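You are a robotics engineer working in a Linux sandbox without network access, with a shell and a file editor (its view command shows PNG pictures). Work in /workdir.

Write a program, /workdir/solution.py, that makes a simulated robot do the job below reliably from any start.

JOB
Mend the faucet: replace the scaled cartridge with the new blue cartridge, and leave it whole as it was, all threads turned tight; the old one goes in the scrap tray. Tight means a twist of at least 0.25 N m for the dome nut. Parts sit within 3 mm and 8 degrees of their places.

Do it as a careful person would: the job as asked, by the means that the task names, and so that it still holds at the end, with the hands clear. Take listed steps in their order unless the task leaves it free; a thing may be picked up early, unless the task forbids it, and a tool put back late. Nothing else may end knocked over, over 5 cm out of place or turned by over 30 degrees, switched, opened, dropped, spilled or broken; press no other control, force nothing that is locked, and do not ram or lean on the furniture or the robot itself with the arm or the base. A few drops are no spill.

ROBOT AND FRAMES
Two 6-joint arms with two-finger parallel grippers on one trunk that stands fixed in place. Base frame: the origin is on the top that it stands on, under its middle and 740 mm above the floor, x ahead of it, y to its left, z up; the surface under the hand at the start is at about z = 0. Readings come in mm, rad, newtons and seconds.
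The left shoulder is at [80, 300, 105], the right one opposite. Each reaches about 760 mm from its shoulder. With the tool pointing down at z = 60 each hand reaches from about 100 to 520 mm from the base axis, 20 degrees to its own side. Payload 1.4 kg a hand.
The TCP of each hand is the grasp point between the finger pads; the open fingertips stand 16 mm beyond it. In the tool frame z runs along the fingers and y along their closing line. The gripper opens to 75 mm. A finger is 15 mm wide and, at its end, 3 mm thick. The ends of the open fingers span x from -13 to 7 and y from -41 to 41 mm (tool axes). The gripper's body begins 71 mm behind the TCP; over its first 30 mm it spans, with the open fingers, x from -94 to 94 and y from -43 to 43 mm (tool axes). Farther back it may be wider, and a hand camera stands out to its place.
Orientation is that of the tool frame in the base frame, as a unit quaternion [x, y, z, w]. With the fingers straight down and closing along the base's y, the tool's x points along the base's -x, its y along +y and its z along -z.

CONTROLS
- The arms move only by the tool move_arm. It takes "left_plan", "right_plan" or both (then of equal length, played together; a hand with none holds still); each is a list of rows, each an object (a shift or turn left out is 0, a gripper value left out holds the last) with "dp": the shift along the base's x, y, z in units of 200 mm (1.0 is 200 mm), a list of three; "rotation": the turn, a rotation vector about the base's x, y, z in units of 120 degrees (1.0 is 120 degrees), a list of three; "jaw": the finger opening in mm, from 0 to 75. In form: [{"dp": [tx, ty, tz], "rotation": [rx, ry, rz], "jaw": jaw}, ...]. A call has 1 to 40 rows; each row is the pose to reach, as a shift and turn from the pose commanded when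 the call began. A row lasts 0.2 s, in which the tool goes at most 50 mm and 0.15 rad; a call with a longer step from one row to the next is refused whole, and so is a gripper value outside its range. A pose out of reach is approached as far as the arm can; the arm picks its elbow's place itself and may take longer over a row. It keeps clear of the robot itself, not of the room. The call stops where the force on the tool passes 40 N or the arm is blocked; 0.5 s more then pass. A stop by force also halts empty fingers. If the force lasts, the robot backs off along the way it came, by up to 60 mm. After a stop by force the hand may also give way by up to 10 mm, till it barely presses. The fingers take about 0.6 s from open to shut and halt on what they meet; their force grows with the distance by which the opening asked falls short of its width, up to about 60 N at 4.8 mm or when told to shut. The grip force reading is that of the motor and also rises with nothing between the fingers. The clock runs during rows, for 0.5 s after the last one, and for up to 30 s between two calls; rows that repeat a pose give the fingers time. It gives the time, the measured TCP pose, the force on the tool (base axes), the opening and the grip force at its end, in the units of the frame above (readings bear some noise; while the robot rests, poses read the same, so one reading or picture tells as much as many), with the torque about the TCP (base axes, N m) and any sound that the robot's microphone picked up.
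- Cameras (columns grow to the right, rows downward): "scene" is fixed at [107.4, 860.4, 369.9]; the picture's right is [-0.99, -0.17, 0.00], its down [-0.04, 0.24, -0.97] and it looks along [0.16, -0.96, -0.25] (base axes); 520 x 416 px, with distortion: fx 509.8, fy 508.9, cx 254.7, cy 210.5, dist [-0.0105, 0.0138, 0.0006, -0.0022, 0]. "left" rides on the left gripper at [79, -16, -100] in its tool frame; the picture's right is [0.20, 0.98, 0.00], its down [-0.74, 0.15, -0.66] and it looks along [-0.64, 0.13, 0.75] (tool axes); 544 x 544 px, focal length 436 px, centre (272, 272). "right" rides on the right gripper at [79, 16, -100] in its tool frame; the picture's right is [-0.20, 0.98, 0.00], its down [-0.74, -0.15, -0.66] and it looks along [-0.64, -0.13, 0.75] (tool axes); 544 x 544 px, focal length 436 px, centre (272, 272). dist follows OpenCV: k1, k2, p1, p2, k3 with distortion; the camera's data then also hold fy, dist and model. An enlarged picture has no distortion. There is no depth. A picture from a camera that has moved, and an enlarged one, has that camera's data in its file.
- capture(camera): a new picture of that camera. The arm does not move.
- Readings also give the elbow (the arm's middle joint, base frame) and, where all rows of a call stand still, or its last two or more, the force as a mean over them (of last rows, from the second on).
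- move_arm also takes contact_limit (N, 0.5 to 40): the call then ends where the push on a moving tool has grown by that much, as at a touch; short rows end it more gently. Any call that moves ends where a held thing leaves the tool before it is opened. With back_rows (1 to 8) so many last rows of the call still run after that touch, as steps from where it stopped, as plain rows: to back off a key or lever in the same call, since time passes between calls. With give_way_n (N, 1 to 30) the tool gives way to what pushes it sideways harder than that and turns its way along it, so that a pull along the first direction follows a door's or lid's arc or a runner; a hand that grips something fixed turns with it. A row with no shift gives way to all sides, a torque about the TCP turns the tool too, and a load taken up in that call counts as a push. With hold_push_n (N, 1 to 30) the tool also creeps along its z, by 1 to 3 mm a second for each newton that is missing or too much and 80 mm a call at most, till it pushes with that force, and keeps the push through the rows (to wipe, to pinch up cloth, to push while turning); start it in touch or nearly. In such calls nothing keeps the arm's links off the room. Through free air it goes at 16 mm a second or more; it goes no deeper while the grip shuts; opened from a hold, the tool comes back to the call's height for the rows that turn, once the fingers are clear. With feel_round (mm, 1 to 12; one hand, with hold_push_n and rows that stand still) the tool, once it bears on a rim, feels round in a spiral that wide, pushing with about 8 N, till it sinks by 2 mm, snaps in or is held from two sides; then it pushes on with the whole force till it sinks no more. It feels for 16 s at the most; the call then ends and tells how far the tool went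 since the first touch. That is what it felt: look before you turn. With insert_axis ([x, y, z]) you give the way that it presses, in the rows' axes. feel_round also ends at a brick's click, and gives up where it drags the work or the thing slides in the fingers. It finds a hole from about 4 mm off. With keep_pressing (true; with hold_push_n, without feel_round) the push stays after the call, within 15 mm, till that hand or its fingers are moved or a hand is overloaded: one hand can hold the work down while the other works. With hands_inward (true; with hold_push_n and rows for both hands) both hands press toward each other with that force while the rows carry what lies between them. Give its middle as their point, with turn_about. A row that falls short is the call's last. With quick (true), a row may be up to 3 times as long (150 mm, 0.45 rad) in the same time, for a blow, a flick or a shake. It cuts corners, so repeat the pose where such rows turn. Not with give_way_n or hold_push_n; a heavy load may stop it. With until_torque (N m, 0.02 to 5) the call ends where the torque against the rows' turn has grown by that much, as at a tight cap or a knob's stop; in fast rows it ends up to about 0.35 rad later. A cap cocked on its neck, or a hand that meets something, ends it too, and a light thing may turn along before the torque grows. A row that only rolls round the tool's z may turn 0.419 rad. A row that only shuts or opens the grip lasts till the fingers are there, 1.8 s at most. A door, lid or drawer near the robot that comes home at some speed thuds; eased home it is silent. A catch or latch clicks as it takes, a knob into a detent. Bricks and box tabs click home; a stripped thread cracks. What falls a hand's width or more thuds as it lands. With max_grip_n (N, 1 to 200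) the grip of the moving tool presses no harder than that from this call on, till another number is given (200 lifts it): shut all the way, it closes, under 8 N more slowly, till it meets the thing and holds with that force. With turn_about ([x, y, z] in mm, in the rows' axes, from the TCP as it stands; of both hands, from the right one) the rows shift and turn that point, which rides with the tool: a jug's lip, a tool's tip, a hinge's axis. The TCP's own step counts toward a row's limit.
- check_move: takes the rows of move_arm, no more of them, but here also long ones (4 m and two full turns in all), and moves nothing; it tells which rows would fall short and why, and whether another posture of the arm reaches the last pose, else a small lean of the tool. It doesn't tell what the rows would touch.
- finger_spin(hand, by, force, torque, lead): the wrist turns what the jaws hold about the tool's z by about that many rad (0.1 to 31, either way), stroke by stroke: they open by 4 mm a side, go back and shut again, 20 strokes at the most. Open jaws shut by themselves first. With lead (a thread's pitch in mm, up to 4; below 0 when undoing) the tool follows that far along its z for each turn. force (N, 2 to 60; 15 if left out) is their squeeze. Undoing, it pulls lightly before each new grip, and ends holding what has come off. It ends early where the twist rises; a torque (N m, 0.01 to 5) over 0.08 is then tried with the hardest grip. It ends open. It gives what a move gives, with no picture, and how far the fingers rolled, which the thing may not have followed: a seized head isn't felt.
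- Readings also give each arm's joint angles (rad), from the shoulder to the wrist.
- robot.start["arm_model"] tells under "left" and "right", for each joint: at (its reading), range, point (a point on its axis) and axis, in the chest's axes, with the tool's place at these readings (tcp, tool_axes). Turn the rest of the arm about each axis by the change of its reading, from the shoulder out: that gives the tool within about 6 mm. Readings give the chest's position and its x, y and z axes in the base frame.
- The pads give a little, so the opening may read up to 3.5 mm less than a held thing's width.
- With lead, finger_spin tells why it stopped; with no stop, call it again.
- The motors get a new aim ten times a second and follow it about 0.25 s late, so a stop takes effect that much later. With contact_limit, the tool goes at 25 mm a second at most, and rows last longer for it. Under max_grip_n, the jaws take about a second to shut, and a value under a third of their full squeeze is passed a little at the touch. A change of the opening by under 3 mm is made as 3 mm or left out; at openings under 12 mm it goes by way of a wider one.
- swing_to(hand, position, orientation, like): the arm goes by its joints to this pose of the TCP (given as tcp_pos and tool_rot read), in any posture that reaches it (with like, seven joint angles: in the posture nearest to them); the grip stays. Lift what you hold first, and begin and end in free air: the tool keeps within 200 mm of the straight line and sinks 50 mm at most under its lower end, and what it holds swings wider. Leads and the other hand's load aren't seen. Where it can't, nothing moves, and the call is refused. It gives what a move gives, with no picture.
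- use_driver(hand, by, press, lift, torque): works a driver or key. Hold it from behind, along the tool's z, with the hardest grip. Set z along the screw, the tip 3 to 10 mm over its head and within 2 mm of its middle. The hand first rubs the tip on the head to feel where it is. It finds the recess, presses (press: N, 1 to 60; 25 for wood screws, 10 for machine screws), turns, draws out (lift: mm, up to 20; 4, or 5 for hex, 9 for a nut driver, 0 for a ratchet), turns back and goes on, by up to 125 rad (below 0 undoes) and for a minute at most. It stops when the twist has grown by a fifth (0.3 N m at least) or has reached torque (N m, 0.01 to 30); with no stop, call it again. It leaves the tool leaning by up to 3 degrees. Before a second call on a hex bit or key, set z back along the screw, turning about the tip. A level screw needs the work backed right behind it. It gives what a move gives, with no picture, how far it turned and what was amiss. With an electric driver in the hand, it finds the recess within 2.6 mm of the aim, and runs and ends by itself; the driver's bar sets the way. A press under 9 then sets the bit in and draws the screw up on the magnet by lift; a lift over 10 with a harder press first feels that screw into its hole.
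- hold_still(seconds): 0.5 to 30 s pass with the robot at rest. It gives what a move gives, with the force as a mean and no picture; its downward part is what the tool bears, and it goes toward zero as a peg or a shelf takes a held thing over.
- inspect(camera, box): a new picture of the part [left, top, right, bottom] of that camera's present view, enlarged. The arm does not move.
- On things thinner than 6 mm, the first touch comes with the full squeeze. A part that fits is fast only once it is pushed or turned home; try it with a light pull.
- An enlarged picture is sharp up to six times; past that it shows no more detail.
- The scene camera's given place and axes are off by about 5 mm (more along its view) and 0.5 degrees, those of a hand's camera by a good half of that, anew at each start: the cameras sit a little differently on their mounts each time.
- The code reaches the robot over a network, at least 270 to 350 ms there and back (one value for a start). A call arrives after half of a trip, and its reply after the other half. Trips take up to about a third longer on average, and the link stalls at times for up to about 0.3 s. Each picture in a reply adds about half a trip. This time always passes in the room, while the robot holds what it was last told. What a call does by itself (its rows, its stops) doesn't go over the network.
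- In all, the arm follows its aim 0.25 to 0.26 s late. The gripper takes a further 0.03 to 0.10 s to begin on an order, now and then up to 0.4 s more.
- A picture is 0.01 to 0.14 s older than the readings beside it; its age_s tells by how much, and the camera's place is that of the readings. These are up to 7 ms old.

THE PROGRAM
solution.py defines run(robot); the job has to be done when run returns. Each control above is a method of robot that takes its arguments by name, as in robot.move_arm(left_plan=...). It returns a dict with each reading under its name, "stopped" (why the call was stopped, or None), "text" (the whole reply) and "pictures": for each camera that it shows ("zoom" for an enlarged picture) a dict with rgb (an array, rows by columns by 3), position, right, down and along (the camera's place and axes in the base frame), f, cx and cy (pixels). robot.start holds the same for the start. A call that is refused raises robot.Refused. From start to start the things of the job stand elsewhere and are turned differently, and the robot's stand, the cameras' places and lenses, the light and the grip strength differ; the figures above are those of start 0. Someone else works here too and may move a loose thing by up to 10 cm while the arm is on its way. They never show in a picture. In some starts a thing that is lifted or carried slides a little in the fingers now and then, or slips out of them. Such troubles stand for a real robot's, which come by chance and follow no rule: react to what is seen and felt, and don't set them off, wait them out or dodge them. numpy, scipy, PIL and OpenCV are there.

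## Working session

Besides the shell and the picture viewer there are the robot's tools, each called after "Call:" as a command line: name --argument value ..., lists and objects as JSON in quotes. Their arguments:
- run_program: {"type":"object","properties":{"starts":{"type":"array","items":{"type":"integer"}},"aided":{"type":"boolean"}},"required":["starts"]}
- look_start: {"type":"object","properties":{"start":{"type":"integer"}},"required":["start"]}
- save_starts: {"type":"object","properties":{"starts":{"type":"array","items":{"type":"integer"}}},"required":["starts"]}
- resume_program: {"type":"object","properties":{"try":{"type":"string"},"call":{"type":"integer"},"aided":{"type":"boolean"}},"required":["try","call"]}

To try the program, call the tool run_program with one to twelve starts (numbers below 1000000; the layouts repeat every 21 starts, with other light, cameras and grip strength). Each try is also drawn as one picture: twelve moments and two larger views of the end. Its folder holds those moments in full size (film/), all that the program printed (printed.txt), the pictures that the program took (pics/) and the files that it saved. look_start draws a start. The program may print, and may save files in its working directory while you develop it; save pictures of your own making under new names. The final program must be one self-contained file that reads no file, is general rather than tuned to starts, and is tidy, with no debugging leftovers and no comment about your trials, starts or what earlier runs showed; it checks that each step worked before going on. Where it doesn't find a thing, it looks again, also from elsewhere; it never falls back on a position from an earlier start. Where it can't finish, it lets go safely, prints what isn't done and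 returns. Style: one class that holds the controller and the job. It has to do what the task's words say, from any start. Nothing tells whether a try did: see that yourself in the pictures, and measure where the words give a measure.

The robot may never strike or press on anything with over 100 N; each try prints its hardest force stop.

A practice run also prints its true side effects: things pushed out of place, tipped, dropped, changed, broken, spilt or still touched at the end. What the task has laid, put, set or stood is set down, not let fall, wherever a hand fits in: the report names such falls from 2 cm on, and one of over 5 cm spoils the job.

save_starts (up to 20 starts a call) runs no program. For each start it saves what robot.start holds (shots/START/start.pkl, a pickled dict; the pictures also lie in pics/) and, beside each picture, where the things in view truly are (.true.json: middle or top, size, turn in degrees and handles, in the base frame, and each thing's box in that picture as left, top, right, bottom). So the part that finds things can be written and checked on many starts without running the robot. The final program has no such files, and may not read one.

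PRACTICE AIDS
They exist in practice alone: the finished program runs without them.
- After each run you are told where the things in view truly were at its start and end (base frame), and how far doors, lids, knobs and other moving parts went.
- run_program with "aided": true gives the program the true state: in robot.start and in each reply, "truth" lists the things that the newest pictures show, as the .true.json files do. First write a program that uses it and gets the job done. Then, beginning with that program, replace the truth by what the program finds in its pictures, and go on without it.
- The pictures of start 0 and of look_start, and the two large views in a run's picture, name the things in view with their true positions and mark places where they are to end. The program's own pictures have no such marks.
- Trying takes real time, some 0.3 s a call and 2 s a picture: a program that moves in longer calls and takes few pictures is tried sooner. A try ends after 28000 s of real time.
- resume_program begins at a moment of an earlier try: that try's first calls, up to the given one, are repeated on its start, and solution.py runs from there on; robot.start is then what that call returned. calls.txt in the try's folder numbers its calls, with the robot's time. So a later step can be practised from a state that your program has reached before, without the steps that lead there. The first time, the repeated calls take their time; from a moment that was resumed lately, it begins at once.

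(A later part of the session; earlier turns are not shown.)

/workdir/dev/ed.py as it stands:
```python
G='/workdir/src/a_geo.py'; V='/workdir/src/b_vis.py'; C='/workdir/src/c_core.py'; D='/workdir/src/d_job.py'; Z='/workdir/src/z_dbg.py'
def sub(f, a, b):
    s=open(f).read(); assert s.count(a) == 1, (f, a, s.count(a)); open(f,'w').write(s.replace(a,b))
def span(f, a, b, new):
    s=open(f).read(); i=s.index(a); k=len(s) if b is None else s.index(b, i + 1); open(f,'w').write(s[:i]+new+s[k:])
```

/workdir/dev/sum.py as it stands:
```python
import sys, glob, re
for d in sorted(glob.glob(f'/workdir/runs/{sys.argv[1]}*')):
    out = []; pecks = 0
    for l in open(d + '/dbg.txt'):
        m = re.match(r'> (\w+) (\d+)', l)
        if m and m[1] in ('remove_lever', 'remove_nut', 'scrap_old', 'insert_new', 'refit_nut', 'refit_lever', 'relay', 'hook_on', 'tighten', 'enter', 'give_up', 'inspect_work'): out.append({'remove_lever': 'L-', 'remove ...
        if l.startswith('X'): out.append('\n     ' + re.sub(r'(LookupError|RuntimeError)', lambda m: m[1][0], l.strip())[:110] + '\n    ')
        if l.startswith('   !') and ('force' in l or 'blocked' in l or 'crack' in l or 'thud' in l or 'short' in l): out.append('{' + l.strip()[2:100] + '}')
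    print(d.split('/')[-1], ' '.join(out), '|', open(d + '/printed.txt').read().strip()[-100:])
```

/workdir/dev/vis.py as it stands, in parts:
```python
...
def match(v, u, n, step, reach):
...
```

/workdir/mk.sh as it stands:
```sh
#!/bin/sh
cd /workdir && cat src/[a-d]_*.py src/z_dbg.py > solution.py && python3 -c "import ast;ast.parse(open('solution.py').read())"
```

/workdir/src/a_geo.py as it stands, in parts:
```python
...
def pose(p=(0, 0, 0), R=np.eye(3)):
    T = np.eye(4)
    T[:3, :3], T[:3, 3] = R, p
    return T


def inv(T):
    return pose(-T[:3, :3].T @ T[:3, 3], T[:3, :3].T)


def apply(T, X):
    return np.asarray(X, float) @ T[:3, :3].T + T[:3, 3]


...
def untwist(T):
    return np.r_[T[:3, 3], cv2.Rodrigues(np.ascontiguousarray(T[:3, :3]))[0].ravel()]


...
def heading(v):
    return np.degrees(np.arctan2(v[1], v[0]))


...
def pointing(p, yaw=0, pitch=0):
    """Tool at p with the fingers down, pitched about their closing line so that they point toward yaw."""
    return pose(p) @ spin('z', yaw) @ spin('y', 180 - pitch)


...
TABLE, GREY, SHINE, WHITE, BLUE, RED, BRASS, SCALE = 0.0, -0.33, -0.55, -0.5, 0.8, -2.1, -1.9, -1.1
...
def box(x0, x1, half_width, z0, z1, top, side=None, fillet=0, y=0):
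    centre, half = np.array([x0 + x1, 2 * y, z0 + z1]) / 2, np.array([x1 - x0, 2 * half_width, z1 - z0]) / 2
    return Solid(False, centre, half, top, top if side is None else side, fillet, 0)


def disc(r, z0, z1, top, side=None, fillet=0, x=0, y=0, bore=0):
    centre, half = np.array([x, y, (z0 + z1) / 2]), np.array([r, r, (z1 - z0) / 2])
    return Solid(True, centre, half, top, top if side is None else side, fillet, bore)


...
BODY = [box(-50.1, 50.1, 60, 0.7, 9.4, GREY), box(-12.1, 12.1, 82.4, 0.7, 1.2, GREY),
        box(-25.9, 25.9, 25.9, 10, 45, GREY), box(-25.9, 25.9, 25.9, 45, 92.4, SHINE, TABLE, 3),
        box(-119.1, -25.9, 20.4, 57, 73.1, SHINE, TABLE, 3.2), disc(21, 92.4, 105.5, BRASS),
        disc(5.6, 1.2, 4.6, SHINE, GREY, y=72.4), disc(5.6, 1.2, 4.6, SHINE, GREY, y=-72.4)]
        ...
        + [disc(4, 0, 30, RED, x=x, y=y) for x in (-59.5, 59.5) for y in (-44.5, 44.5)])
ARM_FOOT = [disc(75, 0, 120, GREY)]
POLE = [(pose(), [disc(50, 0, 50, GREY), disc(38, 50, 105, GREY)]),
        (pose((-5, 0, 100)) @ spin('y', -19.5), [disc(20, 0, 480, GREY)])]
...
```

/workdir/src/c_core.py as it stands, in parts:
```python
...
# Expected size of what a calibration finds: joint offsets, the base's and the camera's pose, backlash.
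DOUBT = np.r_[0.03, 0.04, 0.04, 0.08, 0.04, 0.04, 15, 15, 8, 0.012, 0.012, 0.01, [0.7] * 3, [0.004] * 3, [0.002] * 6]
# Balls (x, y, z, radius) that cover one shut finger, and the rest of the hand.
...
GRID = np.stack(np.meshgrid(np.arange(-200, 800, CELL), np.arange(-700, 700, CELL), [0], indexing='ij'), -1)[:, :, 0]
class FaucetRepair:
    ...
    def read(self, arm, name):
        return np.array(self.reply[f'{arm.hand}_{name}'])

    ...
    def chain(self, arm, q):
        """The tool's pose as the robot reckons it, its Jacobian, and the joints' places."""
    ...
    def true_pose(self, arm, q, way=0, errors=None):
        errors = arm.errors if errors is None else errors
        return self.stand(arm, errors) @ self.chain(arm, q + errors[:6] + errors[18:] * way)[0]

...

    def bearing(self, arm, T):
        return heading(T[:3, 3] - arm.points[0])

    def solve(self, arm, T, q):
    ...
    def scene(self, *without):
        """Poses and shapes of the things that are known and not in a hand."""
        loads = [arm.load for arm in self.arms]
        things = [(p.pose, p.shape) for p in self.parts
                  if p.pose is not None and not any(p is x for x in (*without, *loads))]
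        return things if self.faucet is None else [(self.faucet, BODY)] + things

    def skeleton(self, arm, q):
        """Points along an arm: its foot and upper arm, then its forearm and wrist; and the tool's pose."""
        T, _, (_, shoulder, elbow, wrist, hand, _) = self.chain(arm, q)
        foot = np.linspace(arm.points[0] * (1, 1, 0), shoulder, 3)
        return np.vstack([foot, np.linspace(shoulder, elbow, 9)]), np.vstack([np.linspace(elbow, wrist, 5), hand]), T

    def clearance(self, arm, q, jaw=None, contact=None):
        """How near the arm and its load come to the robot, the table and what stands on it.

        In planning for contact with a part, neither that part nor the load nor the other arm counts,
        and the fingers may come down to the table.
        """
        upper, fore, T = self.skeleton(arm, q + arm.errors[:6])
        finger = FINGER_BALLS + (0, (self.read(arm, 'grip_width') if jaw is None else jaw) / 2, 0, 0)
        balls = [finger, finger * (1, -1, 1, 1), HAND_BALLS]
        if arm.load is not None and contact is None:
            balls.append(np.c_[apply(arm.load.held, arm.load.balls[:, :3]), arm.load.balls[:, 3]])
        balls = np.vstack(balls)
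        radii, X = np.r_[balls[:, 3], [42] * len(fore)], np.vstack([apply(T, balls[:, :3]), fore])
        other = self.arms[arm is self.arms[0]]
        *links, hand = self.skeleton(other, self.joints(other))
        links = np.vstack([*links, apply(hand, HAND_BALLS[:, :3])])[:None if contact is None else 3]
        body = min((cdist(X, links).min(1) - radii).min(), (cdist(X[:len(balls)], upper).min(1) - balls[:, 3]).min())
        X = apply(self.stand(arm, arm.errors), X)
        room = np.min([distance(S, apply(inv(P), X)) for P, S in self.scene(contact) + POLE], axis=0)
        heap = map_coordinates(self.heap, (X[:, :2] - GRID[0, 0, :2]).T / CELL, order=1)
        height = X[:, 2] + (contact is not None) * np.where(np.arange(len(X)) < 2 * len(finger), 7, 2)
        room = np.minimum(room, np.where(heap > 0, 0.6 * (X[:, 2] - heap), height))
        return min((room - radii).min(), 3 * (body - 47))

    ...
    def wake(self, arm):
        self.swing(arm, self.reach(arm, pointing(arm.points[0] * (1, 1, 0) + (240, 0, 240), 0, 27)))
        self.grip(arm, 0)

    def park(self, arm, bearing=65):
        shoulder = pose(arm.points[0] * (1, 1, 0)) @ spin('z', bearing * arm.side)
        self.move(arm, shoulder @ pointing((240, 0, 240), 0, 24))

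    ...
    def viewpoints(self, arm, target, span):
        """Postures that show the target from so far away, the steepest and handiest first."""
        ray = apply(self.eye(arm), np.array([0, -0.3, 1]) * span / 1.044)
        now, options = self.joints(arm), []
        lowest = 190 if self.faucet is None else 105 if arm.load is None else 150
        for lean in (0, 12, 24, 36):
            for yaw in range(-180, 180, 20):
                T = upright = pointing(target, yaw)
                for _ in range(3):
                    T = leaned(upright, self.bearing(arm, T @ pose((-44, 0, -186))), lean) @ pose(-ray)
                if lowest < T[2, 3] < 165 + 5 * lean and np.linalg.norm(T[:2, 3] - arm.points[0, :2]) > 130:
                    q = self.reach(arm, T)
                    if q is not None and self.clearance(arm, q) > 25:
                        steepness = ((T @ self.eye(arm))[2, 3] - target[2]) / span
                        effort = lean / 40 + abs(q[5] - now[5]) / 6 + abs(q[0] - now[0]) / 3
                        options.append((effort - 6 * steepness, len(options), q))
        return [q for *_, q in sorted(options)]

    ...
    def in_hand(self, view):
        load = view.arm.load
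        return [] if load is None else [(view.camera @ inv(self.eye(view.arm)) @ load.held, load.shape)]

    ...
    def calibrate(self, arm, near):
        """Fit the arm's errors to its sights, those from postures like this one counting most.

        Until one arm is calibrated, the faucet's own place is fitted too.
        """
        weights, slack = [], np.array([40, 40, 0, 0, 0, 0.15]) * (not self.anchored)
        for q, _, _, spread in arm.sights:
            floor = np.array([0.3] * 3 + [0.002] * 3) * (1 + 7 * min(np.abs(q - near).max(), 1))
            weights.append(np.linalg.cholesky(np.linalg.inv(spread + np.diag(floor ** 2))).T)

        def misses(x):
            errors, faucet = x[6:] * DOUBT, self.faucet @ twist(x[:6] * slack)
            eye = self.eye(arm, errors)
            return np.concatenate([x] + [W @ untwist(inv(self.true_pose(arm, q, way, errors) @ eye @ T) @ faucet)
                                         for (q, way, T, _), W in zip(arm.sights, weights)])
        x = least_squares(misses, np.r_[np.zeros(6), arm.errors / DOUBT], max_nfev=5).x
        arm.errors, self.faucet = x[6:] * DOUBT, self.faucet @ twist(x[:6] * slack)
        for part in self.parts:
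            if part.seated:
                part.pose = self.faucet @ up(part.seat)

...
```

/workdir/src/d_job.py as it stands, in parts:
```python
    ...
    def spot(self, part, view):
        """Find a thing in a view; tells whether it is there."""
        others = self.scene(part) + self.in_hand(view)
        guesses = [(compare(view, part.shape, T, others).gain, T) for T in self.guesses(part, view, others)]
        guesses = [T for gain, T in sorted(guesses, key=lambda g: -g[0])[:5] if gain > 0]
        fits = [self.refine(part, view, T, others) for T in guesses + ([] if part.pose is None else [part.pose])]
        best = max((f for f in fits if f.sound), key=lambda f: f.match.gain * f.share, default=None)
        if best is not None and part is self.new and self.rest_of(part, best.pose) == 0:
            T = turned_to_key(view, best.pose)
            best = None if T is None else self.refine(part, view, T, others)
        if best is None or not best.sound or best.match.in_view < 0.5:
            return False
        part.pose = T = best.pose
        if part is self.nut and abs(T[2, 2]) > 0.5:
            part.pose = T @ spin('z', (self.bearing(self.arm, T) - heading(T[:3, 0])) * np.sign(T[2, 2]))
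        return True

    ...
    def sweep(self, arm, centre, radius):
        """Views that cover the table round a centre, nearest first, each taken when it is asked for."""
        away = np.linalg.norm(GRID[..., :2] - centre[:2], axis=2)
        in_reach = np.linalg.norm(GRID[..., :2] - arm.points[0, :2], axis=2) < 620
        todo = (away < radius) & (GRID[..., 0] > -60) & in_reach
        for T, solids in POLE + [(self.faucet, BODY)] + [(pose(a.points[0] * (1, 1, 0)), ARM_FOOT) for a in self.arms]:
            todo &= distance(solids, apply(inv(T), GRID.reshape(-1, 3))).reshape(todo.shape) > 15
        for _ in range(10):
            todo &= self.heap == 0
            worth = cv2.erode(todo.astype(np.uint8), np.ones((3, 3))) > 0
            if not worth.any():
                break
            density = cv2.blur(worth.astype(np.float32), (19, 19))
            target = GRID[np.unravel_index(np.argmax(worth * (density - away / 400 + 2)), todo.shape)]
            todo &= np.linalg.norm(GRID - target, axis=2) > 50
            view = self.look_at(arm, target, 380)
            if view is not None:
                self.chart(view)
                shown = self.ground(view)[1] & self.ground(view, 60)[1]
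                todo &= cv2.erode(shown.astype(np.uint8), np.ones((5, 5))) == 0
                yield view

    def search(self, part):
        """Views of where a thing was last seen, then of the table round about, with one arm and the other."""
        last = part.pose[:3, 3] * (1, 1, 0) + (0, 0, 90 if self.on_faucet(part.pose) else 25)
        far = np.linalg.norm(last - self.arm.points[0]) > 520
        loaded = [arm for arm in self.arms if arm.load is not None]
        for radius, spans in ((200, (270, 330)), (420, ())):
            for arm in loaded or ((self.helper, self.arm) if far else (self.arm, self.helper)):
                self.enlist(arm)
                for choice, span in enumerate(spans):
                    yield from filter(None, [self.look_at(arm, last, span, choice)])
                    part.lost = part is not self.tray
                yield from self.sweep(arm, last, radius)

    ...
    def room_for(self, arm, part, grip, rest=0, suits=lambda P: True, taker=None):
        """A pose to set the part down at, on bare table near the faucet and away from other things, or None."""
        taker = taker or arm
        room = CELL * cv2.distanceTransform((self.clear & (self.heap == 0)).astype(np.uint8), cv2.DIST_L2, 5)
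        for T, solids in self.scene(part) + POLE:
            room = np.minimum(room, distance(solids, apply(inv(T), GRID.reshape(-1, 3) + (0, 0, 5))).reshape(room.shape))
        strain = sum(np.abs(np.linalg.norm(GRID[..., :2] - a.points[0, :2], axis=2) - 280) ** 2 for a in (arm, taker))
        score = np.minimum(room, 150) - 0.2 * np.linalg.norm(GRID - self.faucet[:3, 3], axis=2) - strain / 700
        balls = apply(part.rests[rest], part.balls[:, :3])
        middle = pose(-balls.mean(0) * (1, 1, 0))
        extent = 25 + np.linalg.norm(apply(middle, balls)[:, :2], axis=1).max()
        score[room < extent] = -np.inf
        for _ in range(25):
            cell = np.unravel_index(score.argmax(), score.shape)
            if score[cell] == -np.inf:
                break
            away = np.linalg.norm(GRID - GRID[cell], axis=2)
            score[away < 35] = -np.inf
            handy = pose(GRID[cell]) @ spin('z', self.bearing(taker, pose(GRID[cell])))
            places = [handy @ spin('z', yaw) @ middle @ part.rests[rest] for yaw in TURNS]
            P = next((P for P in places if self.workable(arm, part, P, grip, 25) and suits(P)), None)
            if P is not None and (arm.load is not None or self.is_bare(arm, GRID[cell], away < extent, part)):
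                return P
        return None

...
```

```bash
cd /workdir/dev && cat > e3.py <<'E'
from ed import *
sub(C, "0.04, 0.04, 15, 15, 8, 0.012", "0.04, 0.04, 30, 30, 12, 0.012")
sub(C, """            return np.concatenate([x] + [W @ untwist(inv(self.true_pose(arm, q, way, errors) @ eye @ T) @ faucet)
                                         for (q, way, T, _), W in zip(arm.sights, weights)])
""", """            at_home = (self.true_pose(arm, arm.zero, 0, errors) - arm.home)[:3, 3] / 5
            return np.concatenate([x, at_home] + [W @ untwist(inv(self.true_pose(arm, q, way, errors) @ eye @ T) @ faucet)
                                                  for (q, way, T, _), W in zip(arm.sights, weights)])
""")
sub(C, """        Until one arm is calibrated, the faucet's own place is fitted too.
""", """        In its first posture the tool is about where it is read. Until one arm is calibrated, the faucet's
        own place is fitted too.
""")
sub(C, """    def bearing(self, arm, T):
        return heading(T[:3, 3] - arm.points[0])
""", """    def foot(self, arm):
        return (arm.points[0] + arm.errors[6:9]) * (1, 1, 0)

    def bearing(self, arm, T):
        return heading(T[:3, 3] - self.foot(arm))
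""")
span(C, "    def skeleton(", "    def clearance(", '''    def skeleton(self, arm, q):
        """Points along an arm: its foot and upper arm, then its forearm and wrist; and the tool's pose."""
        T, _, joints = self.chain(arm, q + arm.errors[:6])
        stand = self.stand(arm, arm.errors)
        _, shoulder, elbow, wrist, hand, _ = apply(stand, joints)
        upper = np.vstack([np.linspace(self.foot(arm), shoulder, 3), np.linspace(shoulder, elbow, 9)])
        return upper, np.vstack([np.linspace(elbow, wrist, 5), hand]), stand @ T

''')
sub(C, "self.skeleton(arm, q + arm.errors[:6])", "self.skeleton(arm, q)")
sub(C, "        X = apply(self.stand(arm, arm.errors), X)\n", "")
sub(C, "pointing(arm.points[0] * (1, 1, 0) + (240, 0, 240), 0, 27)", "pointing(self.foot(arm) + (240, 0, 240), 0, 27)")
sub(C, "shoulder = pose(arm.points[0] * (1, 1, 0))", "shoulder = pose(self.foot(arm))")
sub(C, "np.linalg.norm(T[:2, 3] - arm.points[0, :2]) > 130", "np.linalg.norm((T[:3, 3] - self.foot(arm))[:2]) > 130")
sub(G, "ARM_FOOT = [disc(75, 0, 120, GREY)]\n", "ARM_FOOT = [box(-40, 40, 103, 0, 6, GREY), disc(60, 0, 120, GREY)]\n")
sub(C, "    def skeleton(", '''    def fixtures(self):
        return POLE + [(pose(arm.points[0] * (1, 1, 0)), ARM_FOOT) for arm in self.arms]

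    def skeleton(''')
sub(D, "POLE + [(self.faucet, BODY)] + [(pose(a.points[0] * (1, 1, 0)), ARM_FOOT) for a in self.arms]:", "self.fixtures() + [(self.faucet, BODY)]:")
sub(D, "in_reach = np.linalg.norm(GRID[..., :2] - arm.points[0, :2], axis=2) < 620", "in_reach = np.linalg.norm(GRID - self.foot(arm), axis=2) < 620")
sub(D, "far = np.linalg.norm(last - self.arm.points[0]) > 520", "far = np.linalg.norm(last - self.foot(self.arm)) > 520")
sub(D, "np.abs(np.linalg.norm(GRID[..., :2] - a.points[0, :2], axis=2) - 280) ** 2", "(np.linalg.norm(GRID - self.foot(a), axis=2) - 280) ** 2")
sub(D, "for T, solids in self.scene(part) + POLE:", "for T, solids in self.scene(part) + self.fixtures():")
sub(D, """        others = self.scene(part) + self.in_hand(view)
        guesses""", """        others = self.fixtures() + self.scene(part) + self.in_hand(view)
        guesses""")
E
python3 e3.py; ../mk.sh; cd ..; grep -h "spot.*True" runs/02[89]*/dbg.txt | sed -E 's/ +spot [0-9]+ (.*) True \[\(([0-9]+), ([0-9.]+), ([0-9]), ([0-9.]+).*/\1 \3 \2 r\4 m\5/' | sort | awk '{k=$1" "$2; if (c[k]++<5) print}' | tr '\n' ';'
```

```text
  spot 105 scrap tray True [(134, 0.81, 0.15)] (array([ 363.5, -177.7,    0.1]), 'err [ 6.8 19.5  0.1] yaw 180 tilt 0/0');  spot 110 scrap tray True [(259, 0.79, 0.16)] (array([ 323.9, -125.7,   -0.5]), 'err [-2.2 -2.5 -0.5] yaw 180 tilt 0/0');  spot 112 scrap tray True [(225, 0.87, 0.14)] (array([ 195.3, -418.8,    1.3]), 'err [ 3.4 -0.9  1.3] yaw 180 tilt 0/0');  spot 114 scrap tray True [(162, 0.61, 0.12)] (array([ 325.1, -124.7,    1.1]), 'err [-1.  -1.5  1.1] yaw 180 tilt 0/0');  spot 114 scrap tray True [(84, 0.56, 0.13)] (array([ 184.7, -444.6,    1.9]), 'err [ -7.1 -26.7   1.9] yaw 180 tilt 0/0');  spot 118 scrap tray True [(152, 0.78, 0.08)] (array([ 197.6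, -422.6,   -3.4]), 'err [ 5.7 -4.6 -3.4] yaw -180 tilt 0/0');  spot 118 scrap tray True [(159, 0.6, 0.12)] (array([ 324.9, -125. ,    1.5]), 'err [-1.2 -1.9  1.5] yaw 180 tilt 0/0');  spot 119 scrap tray True [(272, 0.79, 0.11)] (array([ 357.3, -197. ,   -2.1]), 'err [ 0.1  0.4 -2.1] yaw 180 tilt 0/0');  spot 122 scrap tray True [(176, 0.66, 0.11)] (array([ 325.2, -125. ,    1.1]), 'err [-0.8 -1.8  1.1] yaw 180 tilt 0/0');  spot 122 scrap tray True [(193, 0.81, 0.12)] (array([ 195.4, -419.2,    0.8]), 'err [ 3.4 -1.3  0.8] yaw -180 tilt 0/0');  spot 123 scrap tray True [(217, 0.71, 0.12)] (array([ 355.5, -197.5,    0.2]), 'err [-1.7 -0.1  0.2] yaw 180 tilt 0/0');  spot 124 scrap tray True [(82, 0.55, 0.14)] (array([ 184.5, -445.3,    2. ]), 'err [ -7.3 -27.4   2. ] yaw 180 tilt 0/0');  spot 127 scrap tray True [(220, 0.72, 0.13)] (array([ 355.3, -197.2,    0.1]), 'err [-2.   0.3  0.1] yaw 180 tilt 0/0');  spot 128 scrap tray True [(151, 0.78, 0.08)] (array([ 197.3, -421.9,   -3.7]), 'err [ 5.4 -4.  -3.7] yaw -180 tilt 0/0');  spot 135 old cartridge True [(147, 0.92, 0.07)] (array([298.5, 439.3,  -0.9]), 'err [-0.4  4.7 -0.9] yaw 1 tilt 0/0');  spot 137 old cartridge True [(130, 0.88, 0.09)] (array([299.9, 438. ,  -1.1]), 'err [ 1.   3.5 -1.1] yaw 170 tilt 0/0');  spot 140 old cartridge True [(128, 0.9, 0.07)] (array([ 316.6, -391.5,   -0.9]), 'err [-3.2 -2.4 -0.9] yaw 75 tilt 0/0');  spot 141 old cartridge True [(118, 0.86, 0.07)] (array([ 378.2, -453.2,    0.2]), 'err [ 2.  -2.6  0.2] yaw 79 tilt 0/0');  spot 141 old cartridge True [(119, 0.88, 0.07)] (array([298.5, 438.6,  -0.4]), 'err [-0.4  4.1 -0.4] yaw -91 tilt 0/0');  spot 142 old cartridge True [(125, 0.84, 0.08)] (array([ 317.3, -389.6,   -1.3]), 'err [-2.4 -0.5 -1.3] yaw -84 tilt 0/0');  spot 143 old cartridge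 True [(115, 0.75, 0.08)] (array([ 379.2, -449.5,    1. ]), 'err [3.1 1.  1. ] yaw -75 tilt 0/0');  spot 143 old cartridge True [(122, 0.78, 0.09)] (array([298. , 436.7,  -0.5]), 'err [-0.9  2.2 -0.5] yaw 142 tilt 0/0');  spot 146 old cartridge True [(122, 0.84, 0.07)] (array([ 317. , -390.2,   -0.1]), 'err [-2.7 -1.1 -0.1] yaw -119 tilt 0/0');  spot 147 old cartridge True [(123, 0.87, 0.07)] (array([ 378.7, -451.6,    1.4]), 'err [ 2.6 -1.   1.4] yaw -113 tilt 0/0');  spot 147 old cartridge True [(123, 0.87, 0.08)] (array([299.3, 438. ,  -0. ]), 'err [ 0.4  3.5 -0. ] yaw 109 tilt 0/0');  spot 148 old cartridge True [(136, 0.88, 0.07)] (array([ 317.5, -391.9,   -1.8]), 'err [-2.2 -2.8 -1.8] yaw -171 tilt 0/0');  spot 149 old cartridge True [(137, 0.93, 0.08)] (array([ 379.7, -452.8,    1.3]), 'err [ 3.6 -2.3  1.3] yaw 169 tilt 0/0');  spot 149 old cartridge True [(143, 0.96, 0.08)] (array([300.5, 438.7,  -1. ]), 'err [ 1.6  4.2 -1. ] yaw -173 tilt 0/0');  spot 152 old cartridge True [(128, 0.9, 0.07)] (array([ 316.8, -390.7,   -0.5]), 'err [-2.9 -1.7 -0.5] yaw 74 tilt 0/0');  spot 153 old cartridge True [(116, 0.82, 0.07)] (array([ 378.7, -451.9,    0.8]), 'err [ 2.6 -1.3  0.8] yaw 96 tilt 0/0');  spot 153 old cartridge True [(120, 0.85, 0.07)] (array([298.6, 438.4,  -0.7]), 'err [-0.3  3.9 -0.7] yaw -106 tilt 0/0');  spot 154 old cartridge True [(136, 0.93, 0.08)] (array([ 317. , -389.2,   -1.2]), 'err [-2.6 -0.2 -1.2] yaw -97 tilt 0/0');  spot 155 old cartridge True [(111, 0.73, 0.08)] (array([ 378.5, -449.5,    1.5]), 'err [2.4 1.  1.5] yaw -139 tilt 0/0');  spot 155 old cartridge True [(127, 0.85, 0.08)] (array([299.2, 438.7,   0. ]), 'err [0.3 4.2 0. ] yaw -149 tilt 0/0');  spot 158 old cartridge True [(124, 0.84, 0.07)] (array([ 317.1, -390.1,   -0.6]), 'err [-2.6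 -1.1 -0.6] yaw -118 tilt 0/0');  spot 159 old cartridge True [(120, 0.82, 0.07)] (array([ 379.3, -451.5,    0.6]), 'err [ 3.1 -1.   0.6] yaw -113 tilt 0/0');  spot 159 old cartridge True [(124, 0.86, 0.07)] (array([298.5, 439.3,  -0.7]), 'err [-0.4  4.8 -0.7] yaw -106 tilt 0/0');  spot 160 old cartridge True [(144, 0.94, 0.07)] (array([ 317.2, -391.3,   -1.6]), 'err [-2.5 -2.3 -1.6] yaw 167 tilt 0/0');  spot 161 old cartridge True [(128, 0.85, 0.08)] (array([ 379.7, -452.7,    1. ]), 'err [ 3.5 -2.2  1. ] yaw -171 tilt 0/0');  spot 161 old cartridge True [(128, 0.85, 0.08)] (array([299.4, 438.2,   0.1]), 'err [0.5 3.7 0.1] yaw -150 tilt 0/0');  spot 164 old cartridge True [(127, 0.89, 0.07)] (array([ 316.9, -390.8,   -0.5]), 'err [-2.8 -1.7 -0.5] yaw 75 tilt 0/0');  spot 165 old cartridge True [(121, 0.86, 0.06)] (array([ 379. , -451.8,    1.6]), 'err [ 2.9 -1.2  1.6] yaw 93 tilt 0/0');  spot 166 old cartridge True [(128, 0.84, 0.08)] (array([ 316.8, -389.7,   -1.2]), 'err [-2.9 -0.6 -1.2] yaw -86 tilt 0/0');  spot 167 old cartridge True [(122, 0.77, 0.09)] (array([ 378.4, -449.5,    1.9]), 'err [2.2 1.  1.9] yaw -49 tilt 0/0');  spot 19 new cartridge True [(123, 0.8, 0.09)] (array([218.6, 289.5,   0.1]), 'err [-3.9 -3.   0.1] yaw 180 tilt 0/0');  spot 19 scrap tray True [(75, 0.36, 0.17), (112, 0.6, 0.08)] (array([ 358.9, -203.6,   -4.1]), 'err [ 1.5 -6.3 -4.1] yaw -180 tilt 0/0');  spot 21 new cartridge True [(256, 1.0, 0.04)] (array([258.3, 150.1,  -1.2]), 'err [ 2.6  9.7 -1.2] yaw 0 tilt 0/0');  spot 23 scrap tray True [(158, 0.79, 0.09)] (array([ 326.5, -128.8,   -3.1]), 'err [ 0.4 -5.6 -3.1] yaw 179 tilt 0/0');  spot 29 scrap tray True [(45, 0.25, 0.15), (41, 0.23, 0.15), (187, 0.83, 0.1)] (array([ 190.2, -424.8,   -2.7]), 'err [-1.8 -6.9 -2.7] yaw 180 tilt 0/0');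  spot 31 new cartridge True [(198, 0.77, 0.19)] (array([210.7, 325.5,  -1.2]), 'err [-0.8 -2.1 -1.2] yaw 108 tilt 0/0');  spot 35 new cartridge True [(236, 0.98, 0.05)] (array([123. ,  28. ,  -1.2]), 'err [-1.1  3.  -1.2] yaw -0 tilt 0/0');  spot 43 scrap tray True [(194, 0.92, 0.1)] (array([ 272.4, -187.9,    0.1]), 'err [ 12.  -12.9   0.1] yaw 179 tilt 0/0');dome nut 0.57 45 r1 m0.15;dome nut 0.58 43 r1 m0.07;dome nut 0.58 45 r1 m0.15;dome nut 0.6 53 r1 m0.12;dome nut 0.62 43 r1 m0.07;lever 0.9 212 r0 m0.02;lever 0.91 214 r0 m0.01;lever 0.91 215 r0 m0.01;lever 0.92 217 r0 m0.02;lever 0.92 220 r0 m0.01;lever 0.93 223 r0 m0.04;lever 0.93 224 r0 m0.01;lever 0.94 242 r0 m0.02;lever 0.96 226 r0 m0.02;lever 0.96 233 r0 m0.02;lever 0.97 218 r0 m0.01;lever 0.97 218 r0 m0.02;lever 0.97 222 r0 m0.02;lever 0.97 230 r0 m0.01;lever 0.97 233 r0 m0.02;lever 0.98 229 r0 m0.02;lever 0.98 233 r0 m0.02;lever 0.98 236 r0 m0.02;lever 0.98 236 r0 m0.02;lever 0.98 236 r0 m0.02;lever 0.99 221 r0 m0.02;lever 0.99 237 r0 m0.02;new cartridge 0.86 149 r0 m0.09;new cartridge 0.86 236 r0 m0.15;new cartridge 0.9 220 r0 m0.06;new cartridge 0.91 226 r0 m0.09;new cartridge 0.94 214 r0 m0.09;old cartridge 0.82 123 r0 m0.07;old cartridge 0.89 151 r0 m0.15;old cartridge 0.92 134 r0 m0.07;old cartridge 0.92 164 r0 m0.08;old cartridge 0.93 136 r0 m0.1;scrap tray 0.61 106 r0 m0.08;scrap tray 0.75 86 r0 m0.06;scrap tray 0.81 191 r0 m0.07;scrap tray 0.9 110 r0 m0.1;scrap tray 0.95 149 r0 m0.05;
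```

Call:
run_program --starts '[1,3,5,6]' --aided true

```text
start 1: the program ran to its end; ended at 957 s after 381 calls; force stops 0; side effects: none; picture: runs/031_start1/film.png
truly, at the start (base frame, mm): blue cartridge middle [240.0, 328.0, 33.0], turned 4.0 degrees; dome nut middle [315.0, 150.0, 108.0], turned -90.0 degrees; lever handle middle [282.0, 150.0, 138.0], turned -90.0 degrees; scrap tray middle [297.0, -172.0, 15.0], turned -91.0 degrees; leaflet middle [525.0, 139.0, 133.0], turned -104.0 degrees; pen pot middle [710.0, -400.0, 49.0], turned -90.0 degrees
truly, at the end (base frame, mm): dome nut middle [315.0, 150.0, 108.0], turned -101.0 degrees; lever handle middle [282.0, 150.0, 138.0], turned -90.0 degrees; scaled cartridge middle [296.0, -167.0, 37.0], turned -157.0 degrees; scrap tray middle [297.0, -172.0, 15.0], turned -91.0 degrees
truly, parts that move: tool box lid turns from 0 (shut) to 105 (open) degrees: -0 at the start, -0 to -0 on the way, -0 at the end
END 381 957.3

start 3: the program ran to its end; ended at 979 s after 367 calls; force stops 0; side effects: none; picture: runs/031_start3/film.png
truly, at the start (base frame, mm): blue cartridge middle [443.0, 210.0, 33.0], turned 93.0 degrees; dome nut middle [315.0, 100.0, 108.0], turned -90.0 degrees; lever handle middle [282.0, 100.0, 138.0], turned -90.0 degrees; scrap top [248.0, -200.0, 4.0], turned -76.0 degrees; scrap tray middle [248.0, -200.0, 15.0], turned -76.0 degrees; leaflet middle [600.0, -29.0, 133.0], turned -85.0 degrees; pen pot middle [710.0, -450.0, 49.0], turned -90.0 degrees; tool box lid middle [699.0, 590.0, 167.0], turned to -0.0 degrees (shut 0.0, open 105.0); tool box middle [700.0, 590.0, 62.0], turned -90.0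 degrees
truly, at the end (base frame, mm): dome nut middle [315.0, 100.0, 108.0], turned -139.0 degrees; lever handle middle [282.0, 100.0, 138.0], turned -90.0 degrees; scaled cartridge middle [246.0, -197.0, 37.0], turned -157.0 degrees; scrap top [248.0, -201.0, 4.0], turned -76.0 degrees; scrap tray middle [248.0, -201.0, 15.0], turned -76.0 degrees
truly, parts that move: tool box lid turns from 0 (shut) to 105 (open) degrees: -0 at the start, -0 to -0 on the way, -0 at the end
END 367 978.6

start 5: the program ran to its end; ended at 579 s after 256 calls; force stops 0; side effects: none; picture: runs/031_start5/film.png
truly, at the start (base frame, mm): blue cartridge middle [33.0, 81.0, 33.0], turned -88.0 degrees; dome nut middle [215.0, 0.0, 108.0], turned -90.0 degrees; lever handle middle [182.0, 0.0, 138.0], turned -90.0 degrees; scrap tray middle [257.0, -174.0, 15.0], turned -88.0 degrees; leaflet middle [501.0, 25.0, 133.0], turned -81.0 degrees; pen pot middle [610.0, -550.0, 49.0], turned -90.0 degrees; tool box lid middle [599.0, 490.0, 167.0], turned to -0.0 degrees (shut 0.0, open 105.0); tool box middle [600.0, 490.0, 62.0], turned -90.0 degrees
truly, at the end (base frame, mm): blue cartridge middle [213.0, 0.0, 111.0], turned -84.0 degrees; dome nut middle [275.0, -85.0, 13.0], turned 47.0 degrees; lever handle middle [246.0, 213.0, 14.0], turned -118.0 degrees; scaled cartridge middle [254.0, -175.0, 37.0], turned -130.0 degrees; scrap top [256.0, -178.0, 4.0], turned -89.0 degrees; scrap tray middle [256.0, -178.0, 15.0], turned -89.0 degrees; leaflet middle [501.0, 25.0, 133.0], turned -81.0 degrees
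truly, parts that move: tool box lid turns from 0 (shut) to 105 (open) degrees: -0 at the start, -0 to -0 on the way, -0 at the end
FAILED 256 RuntimeError('the dome nut lies where no hand can take it')

start 6: the program ran to its end; ended at 582 s after 188 calls; force stops 0; side effects: none; picture: runs/031_start6/film.png
truly, at the start (base frame, mm): blue cartridge middle [138.0, 148.0, 33.0], turned -92.0 degrees; dome nut middle [215.0, 0.0, 108.0], turned -90.0 degrees; lever handle middle [182.0, 0.0, 138.0], turned -90.0 degrees; scrap top [243.0, -319.0, 4.0], turned -53.0 degrees; scrap tray middle [243.0, -319.0, 15.0], turned -53.0 degrees; leaflet middle [523.0, -50.0, 133.0], turned -81.0 degrees; tool box lid middle [599.0, 490.0, 167.0], turned to -0.0 degrees (shut 0.0, open 105.0); tool box middle [600.0, 490.0, 62.0], turned -90.0 degrees; pen pot middle [610.0, -550.0, 49.0], turned -90.0 degrees
truly, at the end (base frame, mm): blue cartridge middle [138.0, 148.0, 33.0], turned -92.0 degrees; dome nut middle [224.0, -5.0, 128.0], turned -70.0 degrees; lever handle middle [288.0, 207.0, 14.0], turned -112.0 degrees; scaled cartridge middle [214.0, 0.0, 111.0], turned -96.0 degrees; scrap top [243.0, -319.0, 4.0], turned -53.0 degrees
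truly, parts that move: tool box lid turns from 0 (shut) to 105 (open) degrees: -0 at the start, -0 to -0 on the way, -0 at the end
FAILED 188 RuntimeError('the dome nut is not to be found')
```

```bash
cd /workdir && python3 dev/sum.py 031; grep -h "  home" runs/031*/dbg.txt | cut -c1-160
```

```text
031_start1 L-45 N-65 
     X set_down 104: L('the dome nut slipped out of the fingers')
     N-111 O111 C152 e169 N+182 
     X pick_up 190: L('the dome nut is not where it was')
     N+197 h225 h231 h237 
     X start_thread 243: L('the dome nut does not go over the collar')
     N+252 h272 t281 L+319 
     X refit_lever 334: L('the lever has shifted in the fingers')
     L+343 e360 | END 381 957.3
031_start3 L-122 N-142 O195 C229 e245 N+258 
     X pick_up 264: L('the dome nut is not where it was')
     N+267 h291 t300 L+332 e347 | END 367 978.6
031_start5 L-37 N-54 O103 C132 e161 N+180 h208 h214 h220 
     X start_thread 226: L('the dome nut does not go over the collar')
     {248 ['heard: thud'] [(70.2, 0.1), (0.0, 41.7)]} N+250 relay256 
     X relay 256: R('the dome nut lies where no hand can take it')
     | FAILED 256 RuntimeError('the dome nut lies where no hand can take it')
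031_start6 L-31 N-48 
     X unscrew 86: L('the dome nut slipped out of the fingers')
     
     X locate 188: R('the dome nut is not to be found')
     | FAILED 188 RuntimeError('the dome nut is not to be found')
  home 182 new cartridge True 95 0.76 [-0.1  0.6 -1.7 -0.2  0.2 -0.3] err [0.5 0.  0. ] yaw 1 tilt 0/0
  home 319 dome nut True 134 0.56 [-0.5 -0.  -0.1  0.1  0.  -0.3] err [0. 0. 0.] yaw 11 tilt 0/0
  home 380 lever True 86 0.43 [ 0.   0.1 -0.1  0.  -0.1 -0.3] err [0.  0.  0.5] yaw 0 tilt 0/0
  home 258 new cartridge True 98 0.91 [-0.2 -0.1 -0.7  0.1 -0.2  0.7] err [-0.5  0.   0. ] yaw 0 tilt 0/0
  home 332 dome nut True 176 0.75 [-0.3 -0.2 -0.2 -0.  -0.   1.3] err [0. 0. 0.] yaw 49 tilt 0/0
  home 366 lever True 147 0.76 [ 0.2 -0.1 -0.3 -0.1 -0.1 -0.4] err [0.  0.  0.5] yaw 0 tilt 0/0
  home 180 new cartridge True 83 0.89 [-0.2 -0.1 -0.2 -0.2  0.1 -0.5] err [-0.5 -1.   0. ] yaw 0 tilt 0/0
```

```bash
cd /workdir && cat > dev/seg.sh <<'E'
#!/bin/sh
# seg.sh RUN FROM TO : dbg lines between two call numbers
awk -v a=$2 -v b=$3 '{n=""; for(i=1;i<=NF&&i<=4;i++) if($i ~ /^[0-9]+:?$/ && !($1=="settle" && i==2)) {n=$i+0; break}; if($1=="settle"){match($0,/\] [0-9]+ /); n=substr($0,RSTART+2,RLENGTH-3)+0}; if(n!="") cur=n; if(cur>=a&&cur<=b) print}' /workdir/runs/$1*/dbg.txt | grep -v "^> locate\|^> room\|^> fetch" | sed -E 's/lag5.*//; s/array//g; s/ +/ /g' | cut -c1-${4:-190}
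E
chmod +x dev/seg.sh; dev/seg.sh 031_start1 182 252; 
```

```text
 sight 182 l True 137 0.59 [-0. 0.7 -0.4 -0.4 -0.1 0.1]
 home 182 new cartridge True 95 0.76 [-0.1 0.6 -1.7 -0.2 0.2 -0.3] err [0.5 0. 0. ] yaw 1 tilt 0/0
> refit_nut 182 t=479.9
 spot 184 dome nut True [(199, 1.0, 0, 0.01, 1039), (198, 1.0, 0, 0.01, 1085)] (([205.7, -10.9, -0.2]), 0, 'err [ 2.3 -5.5 -0.2] yaw 44 tilt 2/0')
 spot 186 dome nut True [(161, 0.94, 0, 0.01, 1473), (161, 0.94, 0, 0.01, 1533)] (([205.2, -10.2, -0.7]), 0, 'err [ 1.7 -4.8 -0.7] yaw 44 tilt 1/0')
> pick_up 186 t=490.7 dome nut
 there 188 dome nut True 179 0.99 m0.01 err [ 0.9 -4.4 -1.1] yaw 42 tilt 2/0
 there 190 dome nut False 0 0.00 m0.12 err [-86.1 -14.4 -1.1] yaw 36 tilt 2/0
X pick_up 190: LookupError('the dome nut is not where it was')
> recover 190 t=500.0
 spot 195 dome nut True [(88, 0.77, 0, 0.01, 505), (0, 0.0, 0, 0.09, -1695)] (([291.9, -1.1, 0.6]), 0, 'err [ 1.2 -4.2 0.6] yaw 52 tilt 0/0')
 spot 197 dome nut True [(173, 0.96, 0, 0.01, 1324), (171, 0.96, 0, 0.02, 1296)] (([292.5, 1.6, -0.3]), 0, 'err [ 1.8 -1.5 -0.3] yaw 52 tilt 1/0')
> refit_nut 197 t=514.6
 spot 199 dome nut True [(213, 1.0, 0, 0.01, 972), (213, 1.0, 0, 0.01, 1036)] (([291.6, 0.7, -0.7]), 0, 'err [ 0.9 -2.4 -0.7] yaw 52 tilt 2/0')
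 spot 201 dome nut True [(162, 0.87, 0, 0.02, 1218), (159, 0.87, 0, 0.02, 1171)] (([290. , 0.9, -0.8]), 0, 'err [-0.7 -2.3 -0.8] yaw 52 tilt 1/0')
> pick_up 201 t=531.1 dome nut
 there 203 dome nut True 172 0.96 m0.01 err [ 0.5 -1.7 -1.2] yaw 48 tilt 2/0
 there 205 dome nut True 132 0.81 m0.02 err [ 0.1 -3.4 -1.4] yaw 48 tilt 2/0
 settle 3 [1.5 0.5 1.6] 212 l tool [ -27.2 -148.2 22.1] yaw 119 tilt 178.2 F [0.4 0. 0.6] tz 0.03 w 69.8 g 0.1
 gauge 214 dome nut True [] [0. 0. 0. 0. 0. 0.] err [-0.9 -4.8 -1.5] yaw 48 tilt 2/0
> start_thread 215 t=558.0
 gauge 220 dome nut True [] [0. 0. 0. 0. 0. 0.] err [-0.7 0. 3. ] yaw 46 tilt 1/1
 sight 220 l True 182 0.56 [-0.6 1.1 -1.6 -0.2 0.3 0.2]
 gauge 225 dome nut True [] [0. 0. 0. 0. 0. 0.] err [-0.7 -2. 3.5] yaw 45 tilt 0/0
 sight 225 l True 133 0.47 [-1. -0.9 0.3 -0.2 -0.5 -0.3]
> hook_on 225 t=578.7
 go 228 l load [ -3.4 -0.2 107.6] yaw 32 tilt 9.5 F [2.1 0.1 8.3] tz 0.01 w 47.6 g 58.5 | true [ -4. 2. 105.] yaw -13 tilt 10 {'push': 6, 'shove': ([-1.6, 1.1, -0. ])} 
 go 229 l load [ 0.7 -0.4 105.3] yaw 45 tilt 9.0 F [0.7 0.6 6.4] tz -0.05 w 47.6 g 57.7 | true [ -1. 1. 102.] yaw 0 tilt 9 {'push': 6, 'shove': ([ 4.9, -3.4, 0. ])} 
 go 230 l load [ 0.4 -1. 101.8] yaw 56 tilt 0.5 F [-4. 5. 1.1] tz -0.30 w 47.6 g 58.8 | true [ 0. 0. 100.] yaw 11 tilt 0 {'push': 6, 'shove': ([ 4.9, -3.4, 0. ])} 
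 go 231 l load [ -0.2 -0.6 102.6] yaw 56 tilt 0.5 F [0.4 0.2 5.1] tz -0.19 w 47.6 g 58.3 | true [ 0. 0. 100.] yaw 11 tilt 0 {'push': 3} 
> hook_on 231 t=591.8
 go 234 l load [ 0.6 -1.5 104. ] yaw 33 tilt 9.4 F [ 6.3 -6.4 8.6] tz 0.05 w 48.4 g 60.1 | true [ 0. 0. 100.] yaw -11 tilt 0 {'push': 6, 'shove': ([-1.6, 1.1, -0. ])} 
 go 235 l load [ 2. -1. 104.2] yaw 45 tilt 9.1 F [-0.1 -2.7 4.2] tz -0.07 w 48.4 g 60.2 | true [ 0. 0. 100.] yaw 0 tilt 0 {'push': 6, 'shove': ([ 4.9, -3.4, 0. ])} 
 go 236 l load [ 0.8 -1.1 105. ] yaw 57 tilt 1.4 F [-4.4 2.3 2.9] tz -0.09 w 47.6 g 58.1 | true [ 1. 0. 100.] yaw 12 tilt 2 {'push': 6, 'shove': ([ 4.9, -3.4, 0. ])} 
 go 237 l load [ 0.6 -0.7 106.1] yaw 57 tilt 1.4 F [ 0.2 -1. 5.4] tz -0.02 w 47.6 g 58.3 | true [ 1. 0. 100.] yaw 12 tilt 2 {'push': 3} 
> hook_on 237 t=603.8
 go 240 l load [ -4.3 -0.7 110.8] yaw 32 tilt 9.9 F [ 1.4 0.9 11.1] tz 0.01 w 47.6 g 58.1 | true [ -4. 2. 106.] yaw -12 tilt 7 {'push': 6, 'shove': ([-1.6, 1.2, -0. ])} 
 go 241 l load [ -0. -2. 107.2] yaw 45 tilt 9.3 F [0.3 1.4 7.6] tz -0.07 w 47.6 g 58.2 | true [ -1. 0. 102.] yaw 1 tilt 6 {'push': 6, 'shove': ([ 4.9, -3.5, 0. ])} 
 go 242 l load [ -0.3 -1.5 105. ] yaw 54 tilt 1.4 F [-4.8 4.8 2.4] tz -0.54 w 47.6 g 57.8 | true [ 0. 0. 100.] yaw 8 tilt 0 {'push': 6, 'shove': ([ 4.9, -3.5, 0. ])} 
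 go 243 l load [ -0.3 -1.1 106.1] yaw 54 tilt 1.4 F [-1.1 2.7 5.4] tz -0.49 w 47.6 g 57.4 | true [ 0. 0. 100.] yaw 8 tilt 0 {'push': 3} 
X start_thread 243: LookupError('the dome nut does not go over the collar')
> recover 243 t=615.8
> set_down 244 t=618.7
 gauge 246 dome nut True [] [0. 0. 0. 0. 0. 0.] err [ 0.2 -1.3 5.5] yaw 47 tilt 1/2
 go 248 l load [-116.9 -151.9 6.6] yaw -71 tilt 0.8 F [ 0.7 -0.5 9.9] tz -0.03 w 47.6 g 57.7 | true [-114. -152. 1.] yaw -117 tilt 2 
> refit_nut 252 t=638.1
```

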